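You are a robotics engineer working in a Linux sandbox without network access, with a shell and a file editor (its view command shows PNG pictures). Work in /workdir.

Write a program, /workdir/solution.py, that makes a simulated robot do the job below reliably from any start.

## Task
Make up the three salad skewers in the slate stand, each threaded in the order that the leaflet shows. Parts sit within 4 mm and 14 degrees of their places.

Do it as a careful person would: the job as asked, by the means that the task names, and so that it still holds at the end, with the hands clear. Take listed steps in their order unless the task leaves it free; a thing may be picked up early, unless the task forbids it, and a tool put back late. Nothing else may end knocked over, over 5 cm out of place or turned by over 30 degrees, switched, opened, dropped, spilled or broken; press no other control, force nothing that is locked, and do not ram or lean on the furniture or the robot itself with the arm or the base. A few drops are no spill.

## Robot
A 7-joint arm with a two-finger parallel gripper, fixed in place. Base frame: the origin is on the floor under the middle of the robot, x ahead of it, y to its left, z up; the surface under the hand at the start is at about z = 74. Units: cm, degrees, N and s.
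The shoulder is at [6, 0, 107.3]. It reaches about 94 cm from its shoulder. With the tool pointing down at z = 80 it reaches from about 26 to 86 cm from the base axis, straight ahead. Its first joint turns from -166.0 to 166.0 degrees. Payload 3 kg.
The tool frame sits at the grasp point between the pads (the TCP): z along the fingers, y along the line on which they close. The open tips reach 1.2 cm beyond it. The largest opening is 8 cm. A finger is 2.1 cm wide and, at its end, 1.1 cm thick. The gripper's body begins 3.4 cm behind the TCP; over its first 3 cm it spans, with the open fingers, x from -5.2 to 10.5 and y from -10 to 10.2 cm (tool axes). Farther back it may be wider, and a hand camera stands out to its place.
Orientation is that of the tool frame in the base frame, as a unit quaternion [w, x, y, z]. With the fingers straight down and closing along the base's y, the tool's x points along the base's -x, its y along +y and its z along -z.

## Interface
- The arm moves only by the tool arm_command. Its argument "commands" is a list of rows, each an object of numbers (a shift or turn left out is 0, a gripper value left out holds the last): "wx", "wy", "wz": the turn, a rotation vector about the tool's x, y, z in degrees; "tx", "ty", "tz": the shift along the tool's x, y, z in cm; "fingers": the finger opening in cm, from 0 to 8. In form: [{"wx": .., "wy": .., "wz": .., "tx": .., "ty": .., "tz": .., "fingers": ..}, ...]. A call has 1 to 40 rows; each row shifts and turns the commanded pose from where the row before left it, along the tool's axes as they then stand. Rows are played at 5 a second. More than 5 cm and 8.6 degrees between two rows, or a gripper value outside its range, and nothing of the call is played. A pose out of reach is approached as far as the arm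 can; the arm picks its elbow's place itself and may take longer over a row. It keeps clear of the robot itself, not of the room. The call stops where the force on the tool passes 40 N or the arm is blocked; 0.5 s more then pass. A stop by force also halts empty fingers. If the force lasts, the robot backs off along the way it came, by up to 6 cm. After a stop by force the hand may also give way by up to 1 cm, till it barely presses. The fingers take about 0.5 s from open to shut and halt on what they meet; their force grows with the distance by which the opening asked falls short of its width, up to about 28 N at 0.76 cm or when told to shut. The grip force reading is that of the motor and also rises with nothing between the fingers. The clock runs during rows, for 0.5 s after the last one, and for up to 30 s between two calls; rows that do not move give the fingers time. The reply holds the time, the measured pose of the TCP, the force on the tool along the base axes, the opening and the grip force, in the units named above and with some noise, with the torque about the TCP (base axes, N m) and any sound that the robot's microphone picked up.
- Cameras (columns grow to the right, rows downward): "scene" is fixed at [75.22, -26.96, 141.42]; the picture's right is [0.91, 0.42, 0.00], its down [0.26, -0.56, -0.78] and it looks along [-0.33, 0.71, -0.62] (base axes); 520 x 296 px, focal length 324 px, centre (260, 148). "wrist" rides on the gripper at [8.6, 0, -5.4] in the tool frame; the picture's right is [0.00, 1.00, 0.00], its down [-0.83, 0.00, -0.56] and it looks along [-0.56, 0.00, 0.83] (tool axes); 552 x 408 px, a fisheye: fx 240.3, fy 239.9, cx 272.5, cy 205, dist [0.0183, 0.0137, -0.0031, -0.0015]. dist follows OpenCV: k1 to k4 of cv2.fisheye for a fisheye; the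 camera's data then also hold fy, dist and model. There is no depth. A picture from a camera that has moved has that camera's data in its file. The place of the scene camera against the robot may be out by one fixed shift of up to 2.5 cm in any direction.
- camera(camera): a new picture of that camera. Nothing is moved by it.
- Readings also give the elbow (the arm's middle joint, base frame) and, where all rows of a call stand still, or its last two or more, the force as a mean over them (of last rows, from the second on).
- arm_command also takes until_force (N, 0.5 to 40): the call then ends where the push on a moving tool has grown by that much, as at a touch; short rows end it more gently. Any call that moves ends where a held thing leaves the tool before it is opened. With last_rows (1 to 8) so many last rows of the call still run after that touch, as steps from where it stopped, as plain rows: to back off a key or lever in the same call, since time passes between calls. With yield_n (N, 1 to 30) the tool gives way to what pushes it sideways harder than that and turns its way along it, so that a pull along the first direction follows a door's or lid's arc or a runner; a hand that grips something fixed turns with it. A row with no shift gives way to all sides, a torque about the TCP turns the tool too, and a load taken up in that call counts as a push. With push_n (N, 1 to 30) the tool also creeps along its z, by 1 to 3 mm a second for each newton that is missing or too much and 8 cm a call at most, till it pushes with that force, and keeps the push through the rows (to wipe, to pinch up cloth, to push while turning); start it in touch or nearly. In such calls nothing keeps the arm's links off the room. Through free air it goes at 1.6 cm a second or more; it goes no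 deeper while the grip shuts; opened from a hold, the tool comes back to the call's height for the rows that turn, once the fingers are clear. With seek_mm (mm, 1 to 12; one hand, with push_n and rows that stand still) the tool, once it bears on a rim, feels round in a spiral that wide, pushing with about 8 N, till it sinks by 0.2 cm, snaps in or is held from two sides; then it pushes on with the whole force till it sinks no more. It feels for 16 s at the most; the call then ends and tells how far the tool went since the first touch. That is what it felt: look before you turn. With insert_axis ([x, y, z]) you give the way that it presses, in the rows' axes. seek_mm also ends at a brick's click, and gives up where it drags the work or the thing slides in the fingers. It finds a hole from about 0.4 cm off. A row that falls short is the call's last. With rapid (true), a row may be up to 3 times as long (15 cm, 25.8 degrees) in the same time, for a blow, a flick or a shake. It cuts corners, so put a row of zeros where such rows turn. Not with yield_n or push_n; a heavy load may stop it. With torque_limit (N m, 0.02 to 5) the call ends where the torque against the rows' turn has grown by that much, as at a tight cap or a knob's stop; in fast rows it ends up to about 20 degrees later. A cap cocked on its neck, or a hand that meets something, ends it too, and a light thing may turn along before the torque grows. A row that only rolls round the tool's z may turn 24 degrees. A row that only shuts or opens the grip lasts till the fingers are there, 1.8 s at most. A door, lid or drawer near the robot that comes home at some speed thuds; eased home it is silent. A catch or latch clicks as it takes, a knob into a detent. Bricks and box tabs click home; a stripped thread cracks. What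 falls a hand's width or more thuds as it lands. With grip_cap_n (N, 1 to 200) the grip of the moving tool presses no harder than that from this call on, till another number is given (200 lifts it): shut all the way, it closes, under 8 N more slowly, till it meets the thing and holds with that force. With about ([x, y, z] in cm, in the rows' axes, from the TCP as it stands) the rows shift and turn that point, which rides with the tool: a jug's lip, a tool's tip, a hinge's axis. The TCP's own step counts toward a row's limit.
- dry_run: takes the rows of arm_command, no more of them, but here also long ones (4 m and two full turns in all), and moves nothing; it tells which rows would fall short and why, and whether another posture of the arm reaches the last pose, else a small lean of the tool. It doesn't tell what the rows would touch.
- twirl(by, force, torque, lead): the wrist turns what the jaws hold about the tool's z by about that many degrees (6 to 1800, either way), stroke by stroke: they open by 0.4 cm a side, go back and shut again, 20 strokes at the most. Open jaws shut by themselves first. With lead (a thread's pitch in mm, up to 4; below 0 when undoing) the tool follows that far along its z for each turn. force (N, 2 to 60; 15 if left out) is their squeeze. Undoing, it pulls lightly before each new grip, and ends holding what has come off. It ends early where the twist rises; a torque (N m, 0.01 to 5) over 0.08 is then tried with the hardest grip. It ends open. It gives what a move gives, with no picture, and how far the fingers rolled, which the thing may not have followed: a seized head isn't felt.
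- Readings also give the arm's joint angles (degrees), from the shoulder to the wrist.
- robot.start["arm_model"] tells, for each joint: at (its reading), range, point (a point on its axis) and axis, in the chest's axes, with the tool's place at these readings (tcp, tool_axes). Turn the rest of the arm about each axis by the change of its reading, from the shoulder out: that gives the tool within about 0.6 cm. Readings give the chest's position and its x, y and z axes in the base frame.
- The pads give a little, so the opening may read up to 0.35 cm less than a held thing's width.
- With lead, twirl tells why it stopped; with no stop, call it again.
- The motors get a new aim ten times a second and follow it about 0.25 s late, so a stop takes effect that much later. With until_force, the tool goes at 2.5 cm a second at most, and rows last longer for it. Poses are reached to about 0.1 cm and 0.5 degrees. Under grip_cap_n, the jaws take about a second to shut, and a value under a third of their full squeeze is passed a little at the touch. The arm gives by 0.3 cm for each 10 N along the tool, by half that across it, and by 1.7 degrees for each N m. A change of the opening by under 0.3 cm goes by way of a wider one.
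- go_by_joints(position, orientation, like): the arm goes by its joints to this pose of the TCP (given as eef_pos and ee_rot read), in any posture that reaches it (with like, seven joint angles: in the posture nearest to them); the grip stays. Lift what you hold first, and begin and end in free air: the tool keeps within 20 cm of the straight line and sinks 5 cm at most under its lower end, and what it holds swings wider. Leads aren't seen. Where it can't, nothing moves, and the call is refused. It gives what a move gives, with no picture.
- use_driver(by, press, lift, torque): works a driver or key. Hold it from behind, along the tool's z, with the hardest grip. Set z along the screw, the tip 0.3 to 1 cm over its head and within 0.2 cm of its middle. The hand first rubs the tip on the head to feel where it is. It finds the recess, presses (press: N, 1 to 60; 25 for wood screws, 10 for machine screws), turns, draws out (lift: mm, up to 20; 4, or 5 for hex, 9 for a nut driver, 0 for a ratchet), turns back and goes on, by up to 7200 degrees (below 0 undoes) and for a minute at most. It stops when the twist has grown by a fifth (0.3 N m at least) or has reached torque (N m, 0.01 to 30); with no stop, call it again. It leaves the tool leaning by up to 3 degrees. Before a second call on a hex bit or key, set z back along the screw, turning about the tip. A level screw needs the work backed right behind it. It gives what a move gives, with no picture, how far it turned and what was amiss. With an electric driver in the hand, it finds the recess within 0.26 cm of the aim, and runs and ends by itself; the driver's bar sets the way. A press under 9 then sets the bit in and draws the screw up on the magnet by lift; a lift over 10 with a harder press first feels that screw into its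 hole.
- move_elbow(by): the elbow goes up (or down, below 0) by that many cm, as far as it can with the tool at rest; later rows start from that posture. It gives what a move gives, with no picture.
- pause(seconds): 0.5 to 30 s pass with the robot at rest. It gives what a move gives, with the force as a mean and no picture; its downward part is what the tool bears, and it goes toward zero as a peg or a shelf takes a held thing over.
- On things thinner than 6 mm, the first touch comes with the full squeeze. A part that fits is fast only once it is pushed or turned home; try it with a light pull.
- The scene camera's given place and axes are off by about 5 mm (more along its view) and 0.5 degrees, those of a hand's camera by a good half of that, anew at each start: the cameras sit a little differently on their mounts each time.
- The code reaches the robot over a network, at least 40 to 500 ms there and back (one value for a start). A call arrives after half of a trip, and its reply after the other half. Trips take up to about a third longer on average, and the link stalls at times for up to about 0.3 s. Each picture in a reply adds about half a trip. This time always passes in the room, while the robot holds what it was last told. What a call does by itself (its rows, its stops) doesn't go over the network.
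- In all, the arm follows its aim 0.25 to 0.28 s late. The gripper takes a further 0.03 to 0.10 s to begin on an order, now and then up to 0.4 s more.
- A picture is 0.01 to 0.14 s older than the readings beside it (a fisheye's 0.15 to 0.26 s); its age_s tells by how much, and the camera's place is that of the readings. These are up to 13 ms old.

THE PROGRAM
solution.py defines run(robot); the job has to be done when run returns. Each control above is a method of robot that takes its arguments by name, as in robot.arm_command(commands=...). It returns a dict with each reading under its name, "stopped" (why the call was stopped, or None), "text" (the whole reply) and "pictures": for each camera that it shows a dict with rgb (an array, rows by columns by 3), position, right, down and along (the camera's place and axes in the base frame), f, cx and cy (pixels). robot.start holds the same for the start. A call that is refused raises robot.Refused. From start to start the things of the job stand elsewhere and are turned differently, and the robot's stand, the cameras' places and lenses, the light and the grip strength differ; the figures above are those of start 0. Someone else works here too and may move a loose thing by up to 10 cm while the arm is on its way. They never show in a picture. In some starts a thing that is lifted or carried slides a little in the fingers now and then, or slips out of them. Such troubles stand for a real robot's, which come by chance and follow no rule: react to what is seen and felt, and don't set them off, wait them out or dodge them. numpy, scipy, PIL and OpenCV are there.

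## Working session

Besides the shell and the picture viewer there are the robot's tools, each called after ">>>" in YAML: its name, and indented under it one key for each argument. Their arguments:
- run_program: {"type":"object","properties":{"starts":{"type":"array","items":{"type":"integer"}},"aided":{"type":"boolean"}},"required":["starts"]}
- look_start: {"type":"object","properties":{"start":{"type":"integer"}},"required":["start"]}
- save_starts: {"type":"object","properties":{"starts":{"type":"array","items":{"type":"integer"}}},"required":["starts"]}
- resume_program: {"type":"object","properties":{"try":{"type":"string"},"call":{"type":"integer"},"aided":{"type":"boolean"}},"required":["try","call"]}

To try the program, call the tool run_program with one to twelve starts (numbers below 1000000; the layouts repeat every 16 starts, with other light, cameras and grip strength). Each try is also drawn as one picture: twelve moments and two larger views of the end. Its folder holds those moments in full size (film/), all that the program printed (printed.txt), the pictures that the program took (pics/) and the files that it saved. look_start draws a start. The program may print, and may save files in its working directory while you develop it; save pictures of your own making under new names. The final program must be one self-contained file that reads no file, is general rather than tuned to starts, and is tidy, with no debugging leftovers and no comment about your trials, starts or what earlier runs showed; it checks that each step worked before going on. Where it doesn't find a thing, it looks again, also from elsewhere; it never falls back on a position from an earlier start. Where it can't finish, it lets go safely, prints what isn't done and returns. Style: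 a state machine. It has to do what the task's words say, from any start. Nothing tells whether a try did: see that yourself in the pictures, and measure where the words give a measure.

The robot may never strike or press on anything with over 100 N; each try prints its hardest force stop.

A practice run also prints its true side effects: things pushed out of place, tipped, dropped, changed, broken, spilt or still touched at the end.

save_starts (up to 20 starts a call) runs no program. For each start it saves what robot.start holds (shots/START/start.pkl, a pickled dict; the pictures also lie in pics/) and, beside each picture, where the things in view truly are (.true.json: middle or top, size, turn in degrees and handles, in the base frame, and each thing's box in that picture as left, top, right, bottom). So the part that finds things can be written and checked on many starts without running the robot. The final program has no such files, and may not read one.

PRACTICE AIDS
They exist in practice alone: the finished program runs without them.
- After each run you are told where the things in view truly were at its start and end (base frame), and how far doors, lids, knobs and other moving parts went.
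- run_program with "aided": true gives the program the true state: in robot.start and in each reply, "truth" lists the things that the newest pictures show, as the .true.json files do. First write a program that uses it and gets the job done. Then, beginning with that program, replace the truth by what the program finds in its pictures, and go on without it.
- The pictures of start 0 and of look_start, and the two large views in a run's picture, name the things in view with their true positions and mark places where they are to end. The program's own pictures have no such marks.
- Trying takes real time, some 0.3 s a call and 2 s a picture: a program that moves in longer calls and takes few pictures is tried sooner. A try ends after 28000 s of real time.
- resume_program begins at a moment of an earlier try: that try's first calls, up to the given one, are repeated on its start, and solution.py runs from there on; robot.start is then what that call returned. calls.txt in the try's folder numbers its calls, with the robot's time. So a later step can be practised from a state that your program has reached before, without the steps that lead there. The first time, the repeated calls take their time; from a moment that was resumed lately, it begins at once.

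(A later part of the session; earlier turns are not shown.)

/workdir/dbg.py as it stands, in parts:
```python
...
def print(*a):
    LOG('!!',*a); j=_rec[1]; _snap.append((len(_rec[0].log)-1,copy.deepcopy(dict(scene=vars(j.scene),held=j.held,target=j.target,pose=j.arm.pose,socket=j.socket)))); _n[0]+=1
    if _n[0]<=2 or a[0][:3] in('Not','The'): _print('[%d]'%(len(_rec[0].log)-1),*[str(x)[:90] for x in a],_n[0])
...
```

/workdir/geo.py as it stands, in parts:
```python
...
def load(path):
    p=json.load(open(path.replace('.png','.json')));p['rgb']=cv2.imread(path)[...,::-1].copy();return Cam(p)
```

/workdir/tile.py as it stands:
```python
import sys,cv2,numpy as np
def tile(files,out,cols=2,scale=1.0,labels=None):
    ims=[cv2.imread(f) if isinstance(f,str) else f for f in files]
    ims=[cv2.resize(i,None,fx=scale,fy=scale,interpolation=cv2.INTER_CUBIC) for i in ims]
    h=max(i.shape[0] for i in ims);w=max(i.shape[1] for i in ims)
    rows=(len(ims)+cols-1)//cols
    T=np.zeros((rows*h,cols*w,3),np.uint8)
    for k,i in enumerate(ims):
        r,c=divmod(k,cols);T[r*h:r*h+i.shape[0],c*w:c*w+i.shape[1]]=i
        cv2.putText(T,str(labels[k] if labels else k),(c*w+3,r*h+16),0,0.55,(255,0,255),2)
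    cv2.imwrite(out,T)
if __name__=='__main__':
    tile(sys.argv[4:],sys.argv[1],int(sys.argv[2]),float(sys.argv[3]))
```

View /workdir/runs/034_start235/film.png

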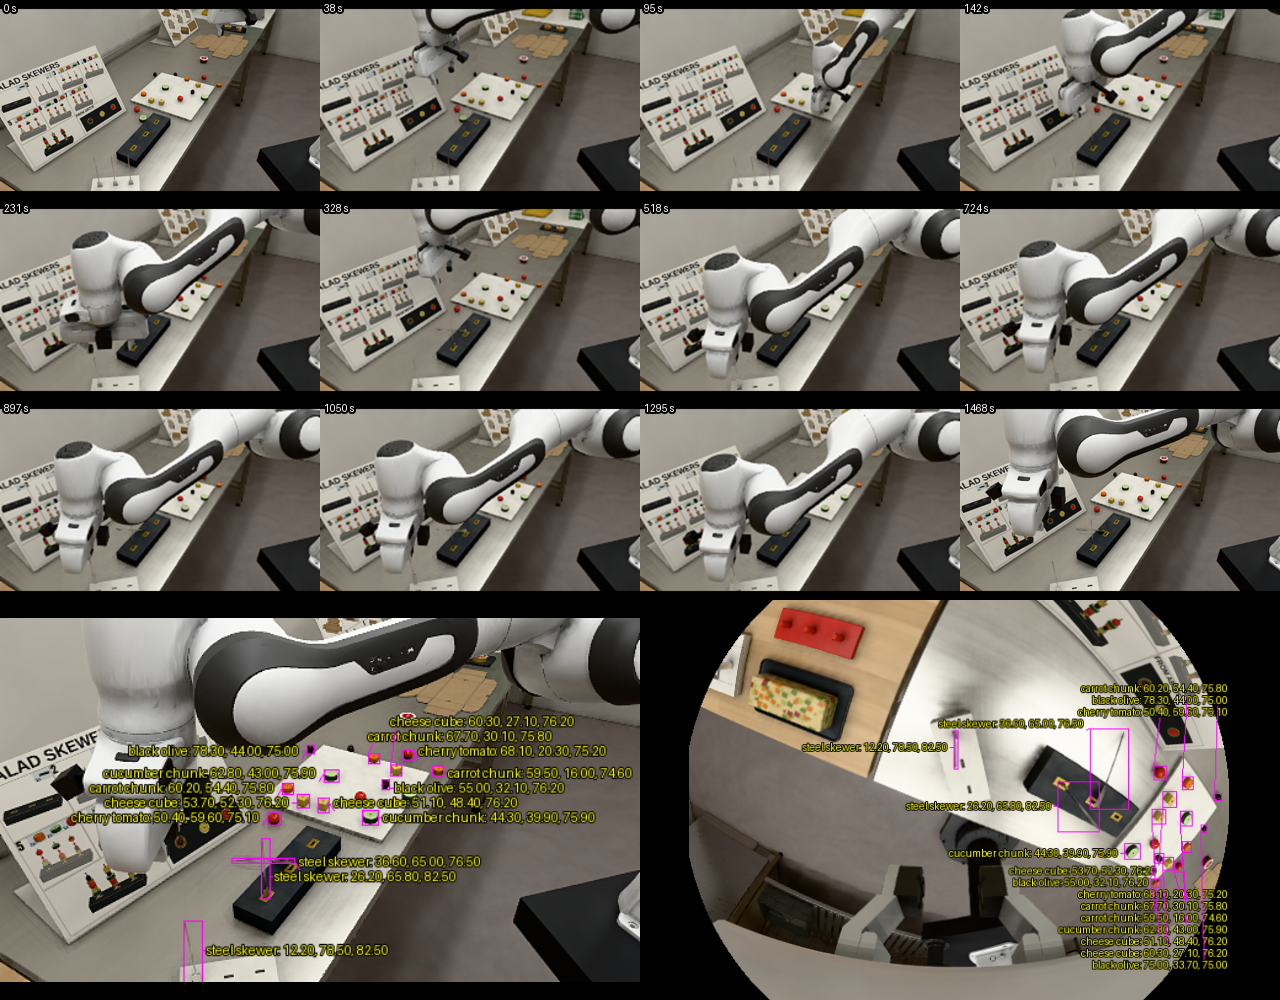

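```bash
cd /workdir && cat t25.py; cat dev.py | head -80; python - <<'E'
import pickle, numpy as np
np.set_printoptions(precision=2,suppress=True,linewidth=200)
L=pickle.load(open('runs/034_start235/log.pkl','rb'))
for i in range(108,124):
    n,k,r=L[i]
    print(i,n,len(k.get('commands',[])),{a:b for a,b in k.items() if a!='commands'},r.get('clock'),r.get('eef_pos'),r.get('finger_gap'),r.get('grip_force'),r.get('wrist_force'),r.get('stopped'), r.get('sound'))
print(L[119][2]['text'])
print(L[119][1])
E
```

```text
from dev import *
R=Run(sys.argv[1]); name=sys.argv[2]
for i in range(int(sys.argv[3]),int(sys.argv[4])):
    n,k,rep=R.L[i]
    if n=='dry_run': continue
    a=R.arm(i); T=[t for t in rep.get('truth') or [] if name in t['name']]
    s=''
    if T:
        t=min(T,key=lambda t:norm(np.array(t['centre'])-a.position)); c=np.array(t['centre']); s=f"true {c} in hand {(c-a.position)@a.axes} tilt {t['tilt']} turn {t.get('turn')}"
    print(i,n[:3],a.pose,'gap',a.gap,'F',np.array(R.reading(i)['wrist_force']),'g',R.reading(i)['grip_force'],(rep.get('stopped') or '')[:20],s)
import sys,glob,json,pickle,os
_src=''.join(open(f).read() for f in sorted(glob.glob('/workdir/src/*.py')))
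open('/tmp/sol_mod.py','w').write(_src); sys.path.insert(0,'/tmp')
import sol_mod as S
from sol_mod import *
from tile import tile
np.set_printoptions(precision=2,suppress=True,linewidth=170)
def loadview(path,mount=None):
    p=json.load(open(path.replace('.png','.json')));p['rgb']=cv2.imread(path)[...,::-1].copy();return View(p,mount)
def bgr(I): return np.clip(I[...,::-1],0,255).astype(np.uint8).copy()
def dataset(s):
    d=pickle.load(open('/workdir/cache.pkl','rb'))[s]
    return [loadview(f,d['mount']) for f in d['files'][1:]],Block(d['top'],d['yaw'],STAND_SIZE),d['truth']
def closeups():
    out=[]
    for d in sorted(glob.glob('/workdir/runs/011_*')+glob.glob('/workdir/runs/012_*')):
        m=pickle.load(open(d+'/meta.pkl','rb')); L=pickle.load(open(d+'/log.pkl','rb'))
        T=[t for n,k,rep in L for t in rep.get('truth') or []]
        names=dict(zip([i for i,l in enumerate(L) if l[0] in('start','camera')],sorted(glob.glob(d+'/pi[cx]*/*_wrist.png'),key=lambda f:int(os.path.basename(f).split('_')[0]))))
        blocks=[Block(t,y,s) for (t,y),s in zip(m['blocks'],(STAND_SIZE,BOARD_SIZE,HOLDER_SIZE))]
        if d.endswith('start5'): blocks[1].top=blocks[1].top+4.2*blocks[1].across
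        for name,c,files in m['meta']:
            t=min((t for t in T if name in t['name']),key=lambda t:norm(np.array(t['centre'])-c))
            if norm(np.array(t['centre'])-c)>2: t=None
            out.append(dict(dir=d,name=name,c=c,files=[names[f] for f in files],truth=t,mount=m['mount'],blocks=blocks))
    return out
def draw_piece(w,p,edge=None,half=45,size=210):
    u,v=w.project(p.middle).astype(int); I=np.pad(w.rgb,((60,60),(60,60),(0,0)))[v-half+60:v+half+60,u-half+60:u+half+60]
    if p.name=='olive': I=255*(I/255)**.6
    k=size/(2*half); I=cv2.resize(bgr(I),(size,size),interpolation=cv2.INTER_CUBIC); f=lambda q:((q-[u-half,v-half]+.5)*k-.5)
    cv2.polylines(I,[(cv2.convexHull(f(w.project(p.surface())).astype(np.float32))*16).astype(np.int32)],True,(255,255,0),1,cv2.LINE_AA,4)
    m,n,fc=facing_end(w,p); cv2.circle(I,tuple((f(w.project(m))*16).astype(int)),30,(255,0,255),-1,cv2.LINE_AA,4)
    if edge is not None:
        for e in edge: cv2.circle(I,tuple(f(e).round().astype(int)),1,(0,0,0),-1)
    return I
def sheet(ims,cols,path='/workdir/v/o.png'):
    ims=list(ims)
    while len(ims)%cols: ims.append(ims[0]*0)
    cv2.imwrite(path,np.vstack([np.hstack(ims[i:i+cols]) for i in range(0,len(ims),cols)]))
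import re
class Run:
    def __init__(s,d):
        if not os.path.isdir(d): d=sorted(glob.glob(f'/workdir/runs/{d}'))[-1]
        s.d=d; s.L=pickle.load(open(d+'/log.pkl','rb')); m=pickle.load(open(d+'/meta.pkl','rb')); s.mount=m['mount']
        s.stand,s.board,s.holder=[b and Block(*b,z) for b,z in zip(m['blocks'],(STAND_SIZE,BOARD_SIZE,HOLDER_SIZE))]
        idx=[i for i,l in enumerate(s.L) if l[0]=='start' or l[0]=='camera' and l[1]['camera']=='wrist']
        s.files=dict(zip(idx,sorted(glob.glob(d+'/pi[cx]*/*_wrist.png'),key=lambda f:int(os.path.basename(f).split('_')[0]))))
        s.lines=[(int(re.match(r'\[(\d+)',l).group(1)),l.split('] ',1)[1].strip()) for l in open(d+'/dbg.txt') if l.startswith('[')]
    def reading(s,i):
        while 'eef_pos' not in s.L[i][2]: i-=1
        return s.L[i][2]
    def arm(s,i):
        a=Arm.__new__(Arm); a.read(s.reading(i)); return a
    def pic(s,i,back=0):
        return [k for k in s.files if k<=i][-1-back]
    def view(s,i,back=0):
        k=s.pic(i,back); v=loadview(s.files[k],s.mount); v.gap=s.reading(k)['finger_gap']; return v
    def truth(s,i):
        while not s.L[i][2].get('truth'): i-=1
        return s.L[i][2]['truth']
    def near(s,i,name,p):
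        T=[t for t in s.truth(i) if name in t['name']]
        return min(T,key=lambda t:norm(np.array(t['centre'])-p)) if T else None
def nums(t): return np.array([float(x) for x in re.findall(r'-?\d+\.\d*|nan',t)])

def snap(R,i):
    def back(x):
        if isinstance(x,tuple) and len(x)==3 and isinstance(x[0],str) and x[0]=='@': return getattr(S,x[1])(**{k:back(v) for k,v in x[2].items()})
        if isinstance(x,dict): return {k:back(v) for k,v in x.items()}
        if isinstance(x,list): return [back(v) for v in x]
        return x
    d=back(pickle.load(open(R.d+'/snap.pkl','rb'))[i]); sc=Scene(); vars(sc).update(d['scene']); d['scene']=sc; return d

class Coll(Run):
    def __init__(s,d):
        Run.__init__(s,d); s.meta=pickle.load(open(s.d+'/collect.pkl','rb')); s.n=int(s.d.split('start')[1])
        s.scene=sc=Scene(); sc.stand,sc.board,sc.holder=s.stand,s.board,s.holder; sc.leaflet=s.meta['leaflet'] and Solid(*s.meta['leaflet'])
        s.P=[]
        for n,k,rep in s.L:
            for t in rep.get('truth') or []:
108 arm_command 8 {'until_force': 2.5} 155.0 [12.55, 73.55, 87.51] 2.06 0.1 [0.2, -0.4, -0.8] None None
109 arm_command 1 {} 155.9 [12.67, 73.64, 87.41] 2.06 0.2 [-0.8, 0.1, 0.3] None None
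110 arm_command 1 {} 156.7 [12.58, 73.65, 87.42] 2.06 0.0 [0.2, 0.1, -0.1] None None
111 arm_command 1 {} 157.6 [12.66, 73.53, 87.3] 2.06 0.1 [-0.3, -0.5, -0.7] None None
112 arm_command 1 {} 158.5 [12.56, 73.64, 87.41] 2.06 0.1 [-0.2, 0.4, -0.8] None None
113 arm_command 1 {} 159.3 [12.64, 73.54, 87.44] 2.06 0.0 [0.4, 0.0, -0.1] None None
114 arm_command 1 {} 160.2 [12.69, 73.61, 87.41] 2.06 0.0 [-0.7, -0.5, 0.3] None None
115 arm_command 1 {} 161.0 [12.7, 73.61, 87.42] 2.06 0.1 [0.7, 0.4, -0.8] None None
116 arm_command 3 {'grip_cap_n': 200} 162.5 [12.6, 73.64, 87.41] 0.22 37.3 [0.2, 0.2, 0.1] None None
117 arm_command 8 {} 164.7 [12.65, 73.62, 93.92] 0.22 38.2 [0.6, 0.0, -0.9] None None
118 dry_run 7 {} None None None None None None None
119 arm_command 19 {} 169.2 [31.79, 60.03, 96.32] 0.0 29.6 [-0.5, -0.6, -0.2] stopped in row 18: the held thing left the tool; the commanded pose is now the measured one None
120 arm_command 5 {} 170.8 [31.8, 60.05, 96.41] 0.0 29.3 [0.3, 0.0, -0.1] None None
121 arm_command 3 {'grip_cap_n': 200} 172.3 [31.8, 60.05, 96.41] 2.52 0.1 [0.6, -0.3, -1.2] None None
122 dry_run 5 {} None None None None None None None
123 arm_command 9 {} 174.9 [18.33, 73.36, 97.04] 7.96 0.1 [-0.2, 0.0, -0.2] None None
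clock: 169.2
eef_pos: [31.79, 60.03, 96.32]
ee_rot: [0.001, 0.883, -0.47, 0.0]
wrist_force: [-0.5, -0.6, -0.2]
torque: [-0.01, 0.01, 0.0]
finger_gap: 0.0
grip_force: 29.6
joint angles: [53.2, 25.2, 15.3, 101.1, -8.0, 54.9, -52.2]
elbow: [16.72, 17.78, 132.37]
joints allow a turn about the tool's z of: [180.0, -180.0]
chest position: [0.01, -0.0, 107.31]
chest axes: [[1.0, 0.0, 0.0], [0.0, 1.0, 0.0], [0.0, 0.0, 1.0]]
heard: thud
stopped in row 18: the held thing left the tool; the commanded pose is now the measured one
{'commands': [{'tx': 0.0022057927913495573, 'ty': -0.00329678742735878, 'tz': -1.9830235884361385, 'wx': -0.0952543373153617, 'wy': 8.807529874687245e-08, 'wz': -0.00010595510664223825}, {'tx': 0.004411597775964699, 'ty': -6.781270596611901e-19, 'tz': -3.9660526577818462, 'wx': 2.0478919435370093e-18, 'wy': 1.3370813872087954e-17, 'wz': -7.005779484353247e-16}, {'tx': 0.0044115977759647, 'ty': -7.659411920295086e-19, 'tz': -3.9660526577818462, 'wx': 5.964594005184001e-19, 'wy': 9.467759906829293e-19, 'wz': -7.005786539977932e-16}, {'tx': 0.0022057988879823423, 'ty': -3.7664306327724577e-19, 'tz': -1.983026328890916, 'wx': 6.878703078616248e-19, 'wy': 9.467759906829293e-19, 'wz': -7.005785523178131e-16}, {'tx': 0.332240798623696, 'ty': -1.4270545884001469, 'tz': 0.00036956462628329884, 'wx': 0.004667892739338672, 'wy': 0.024553063951249895, 'wz': -3.5184945976108946}, {'tx': 0.838387393575707, 'ty': -2.8079495083812813, 'tz': 0.0012919608232022555, 'wx': 0.013860566146685552, 'wy': 0.04905980262764198, 'wz': -7.03698189902879}, {'tx': 1.1760720837104344, 'ty': -2.6840868150045467, 'tz': 0.0028206247346172935, 'wx': 0.019893597514146374, 'wy': 0.04905980262764201, 'wz': -7.036967429747781}, {'tx': 1.4960364611645875, 'ty': -2.5197870379071703, 'tz': 0.004870621032613108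, 'wx': 0.025926614259416572, 'wy': 0.04905980262764206, 'wz': -7.0369477881554445}, {'tx': 1.7934595012992685, 'ty': -2.3175254337778175, 'tz': 0.007376549361490719, 'wx': 0.03195961194810879, 'wy': 0.04905980262764199, 'wz': -7.036922974266301}, {'tx': 2.0638598841951814, 'ty': -2.080349172839859, 'tz': 0.010258165649136118, 'wx': 0.037992586145849376, 'wy': 0.04905980262764198, 'wz': -7.036892988098565}, {'tx': 2.3031635285319267, 'ty': -1.8118314317381337, 'tz': 0.01342223134412498, 'wx': 0.04402553241828216, 'wy': 0.049059802627641924, 'wz': -7.036857829674267}, {'tx': 2.507764987081407, 'ty': -1.5160175618810612, 'tz': 0.016764668946988037, 'wx': 0.050058446331071406, 'wy': 0.04905980262764211, 'wz': -7.03681749901926}, {'tx': 1.3372908892099966, 'ty': -0.5986820721192503, 'tz': 0.010086490022210105, 'wx': 0.027291553304983836, 'wy': 0.024553063951249867, 'wz': -3.5183918476710203}, {'tx': -0.013284865455239742, 'ty': -2.9455209795706656e-15, 'tz': 1.666613719530602, 'wx': 1.0992462214793276e-17, 'wy': -2.018602166994691e-18, 'wz': 5.457987529840875e-16}, {'tx': -0.026569730910483327, 'ty': 9.733068144155757e-18, 'tz': 3.3332274390611896, 'wx': 3.3213905180129635e-18, 'wy': -2.018602166994691e-18, 'wz': 5.457376055483049e-16}, {'tx': -0.026569730910483327, 'ty': 1.0179367183193873e-17, 'tz': 3.3332274390611896, 'wx': -5.14145330377193e-19, 'wy': -2.018602166994691e-18, 'wz': 5.457070318304138e-16}, {'tx': -0.013284865455241721, 'ty': 5.201258351356488e-18, 'tz': 1.666613719530602, 'wx': -2.431913254572271e-18, 'wy': -2.018602166994691e-18, 'wz': 5.456917449714682e-16}, {'tx': 0.0}, {'tx': 0.0}]}
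```

```bash
cd /workdir && cat > t63.py <<'E'
import glob,re,numpy as np,sys
def nums(t): return np.array([float(x) for x in re.findall(r'-?\d+\.\d*|nan',t)])
for d in sorted(glob.glob('runs/0*')):
    if int(d[5:8])<int(sys.argv[1]) or d[5:8]=='033': continue
    try: L=[l.split('] ',1)[1].strip() for l in open(d+'/dbg.txt') if l.startswith('[')]
    except: continue
    sl=[];sk=[];n=0
    for i,l in enumerate(L):
        if l.startswith('rod') and 'held' in l:
            v=nums(l); n+=1
            if abs(v[8])>0.18: sl.append((n,round(v[8],2)))
        if l.startswith('skewer'):
            j=i+1; h=[]
            while j<len(L) and L[j].startswith('feel'): h.append(nums(L[j])[3]); j+=1
            if h: sk.append('%d:%.2f'%(len(h),h[-1]))
    print(d[5:],n,' '.join(sk),sl, sum('!!' in l for l in L)-1)
E
python t63.py 16
```

```text
019_start32 15 1:2.35 9:2.36 2:2.36 [] 10
019_start33 15 2:2.35 1:2.32 1:2.37 [(2, np.float64(-0.28))] 1
019_start34 15 1:2.34 1:2.40 1:2.31 [] 0
019_start35 15 3:2.38 4:2.18 1:2.40 [(6, np.float64(0.21)), (7, np.float64(0.23))] 3
019_start36 15 2:2.35 5:2.26 1:2.29 [(10, np.float64(0.2)), (14, np.float64(0.2))] 1
019_start37 15 1:2.35 1:2.36 1:2.40 [(2, np.float64(-0.19))] 0
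019_start39 15 1:2.22 1:2.26 1:2.26 [(3, np.float64(0.29))] 0
019_start42 15 1:2.32 2:2.40 2:2.37 [] 0
019_start43 15 13:-0.04 5:2.37 3:2.30 5:2.35 [(6, np.float64(0.34)), (14, np.float64(0.2))] 1
019_start45 15 1:2.18 2:2.36 2:2.20 [(12, np.float64(0.33))] 1
019_start46 15 1:2.27 1:2.39 1:2.43 [(5, np.float64(0.3))] 0
019_start47 15 3:2.36 1:2.42 1:2.37 [] 0
024_start48 15 1:2.31 1:2.28 1:2.33 [(1, np.float64(0.2)), (2, np.float64(0.2)), (4, np.float64(0.19)), (5, np.float64(0.19)), (6, np.float64(0.21)), (7, np.float64(0.2)), (9, np.float64(0.21)), (11, np.float64(0.26)), (15, np.float64(0.2))] 2
024_start49 16 1:2.30 3:2.19 2:2.25 [(2, np.float64(0.3)), (12, np.float64(0.19))] 3
024_start50 15 1:2.47 1:2.12 1:2.23 [(3, np.float64(0.4))] 4
024_start53 9 1:2.35 1:2.29 5:2.36 [(6, np.float64(0.2)), (7, np.float64(0.22))] 15
024_start54 16 1:2.31 1:2.38 1:2.30 [(1, np.float64(0.31)), (12, np.float64(0.26))] 2
024_start56 11 1:2.33 1:2.35 1:2.43 [] 15
024_start57 12 1:2.36 1:2.46 1:2.40 [(1, np.float64(-0.4))] 14
024_start60 13 1:2.20 1:2.33 3:2.36 [(5, np.float64(0.27)), (7, np.float64(0.21)), (8, np.float64(0.2)), (9, np.float64(0.58))] 16
024_start61 13 1:2.36 1:2.44 2:2.41 [] 17
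024_start62 11 1:2.34 2:2.31 1:2.30 [(1, np.float64(0.24)), (4, np.float64(0.29)), (7, np.float64(0.21))] 17
025_start100 0 1:2.38 17:-0.91 17:0.76 [] 14
025_start101 0  [] 13
025_start102 15 1:2.45 1:2.35 1:2.32 [] 0
025_start104 15 3:2.38 1:2.37 1:2.41 [(4, np.float64(0.29))] 8
025_start105 15 1:2.36 2:2.37 1:2.36 [] 0
025_start106 15 1:2.31 1:2.42 1:2.36 [(11, np.float64(0.2))] 0
025_start107 15 1:2.33 1:2.27 1:2.39 [] 0
025_start108 15 1:2.28 1:2.22 1:2.31 [(6, np.float64(0.19))] 0
025_start111 15 1:2.34 1:2.37 3:2.28 [] 2
025_start112 15 1:2.27 3:2.25 1:2.48 [] 0
025_start113 15 1:2.36 1:2.26 2:2.25 [(7, np.float64(0.21))] 0
025_start115 9 1:2.26 1:2.27 1:2.34 [(7, np.float64(0.22))] 14
034_start100 15 1:2.38 4:2.21 1:2.35 [(4, np.float64(0.19)), (5, np.float64(0.29)), (14, np.float64(0.25))] 0
034_start104 15 1:2.20 3:2.29 1:2.37 [(4, np.float64(0.32)), (8, np.float64(0.27))] 0
034_start111 15 3:2.31 1:2.33 1:2.39 [] 0
034_start114 15 3:2.23 1:2.37 1:2.37 [] 0
034_start115 15 1:2.33 3:2.30 1:2.16 [(5, np.float64(0.19)), (7, np.float64(0.2)), (8, np.float64(0.19))] 0
034_start225 15 1:2.36 1:2.23 1:2.33 [(2, np.float64(0.2))] 0
034_start235 0 1:2.22 [] 14
034_start239 15 2:2.41 2:2.39 1:2.36 [(3, np.float64(-0.21)), (5, np.float64(-0.21)), (14, np.float64(-0.22))] 0
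034_start270 15 1:2.37 1:2.29 1:2.38 [(2, np.float64(-0.21)), (10, np.float64(0.25)), (14, np.float64(0.22))] 0
034_start273 15 2:2.36 3:2.41 1:2.37 [] 0
034_start294 15 1:2.37 2:2.30 2:2.36 [(4, np.float64(0.21))] 0
034_start316 15 1:2.25 1:2.36 2:1.74 [(12, np.float64(0.36)), (14, np.float64(0.19))] 0
```

```bash
cd /workdir
ls runs/034_start235 runs/034_start235/film | head -40; cat inject.py
```

```text
runs/034_start235:
calls.txt
dbg.txt
film
film.png
log.pkl
meta.pkl
pix
printed.txt
snap.pkl
solution.py

runs/034_start235/film:
00_0s.png
01_38s.png
02_95s.png
03_142s.png
04_231s.png
05_328s.png
06_518s.png
07_724s.png
08_897s.png
09_1050s.png
10_1295s.png
11_1468s.png

_plain=Recorder.__getattr__; _rng=np.random.default_rng(); _count=[0]; _at=sorted(_rng.choice(np.arange(2,60),2,replace=False))
def _injecting(s,name):
    call=_plain(s,name)
    if name!='arm_command': return call
    def wrapped(**k):
        job=_rec[1]; rows=k['commands']
        if isinstance(job.held,Piece) and list(k)==['commands'] and len(rows)>4 and job.arm.gap>1:
            _count[0]+=1
            if _count[0] in _at:
                j=int(_rng.integers(1,len(rows)-1)); rows=[dict(r) for r in rows[:j+1]]; rows[-1]['fingers']=job.arm.gap+0.8
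                call(commands=rows+[{'tx':0.}]*3); rep=dict(call(commands=[{'fingers':0.}]+[{'tx':0.}]*5))
                LOG('INJECT',job.held.name,np.array(rep['eef_pos'])); rep['stopped']='injected slip'; return rep
        return call(**k)
    return wrapped
Recorder.__getattr__=_injecting
```

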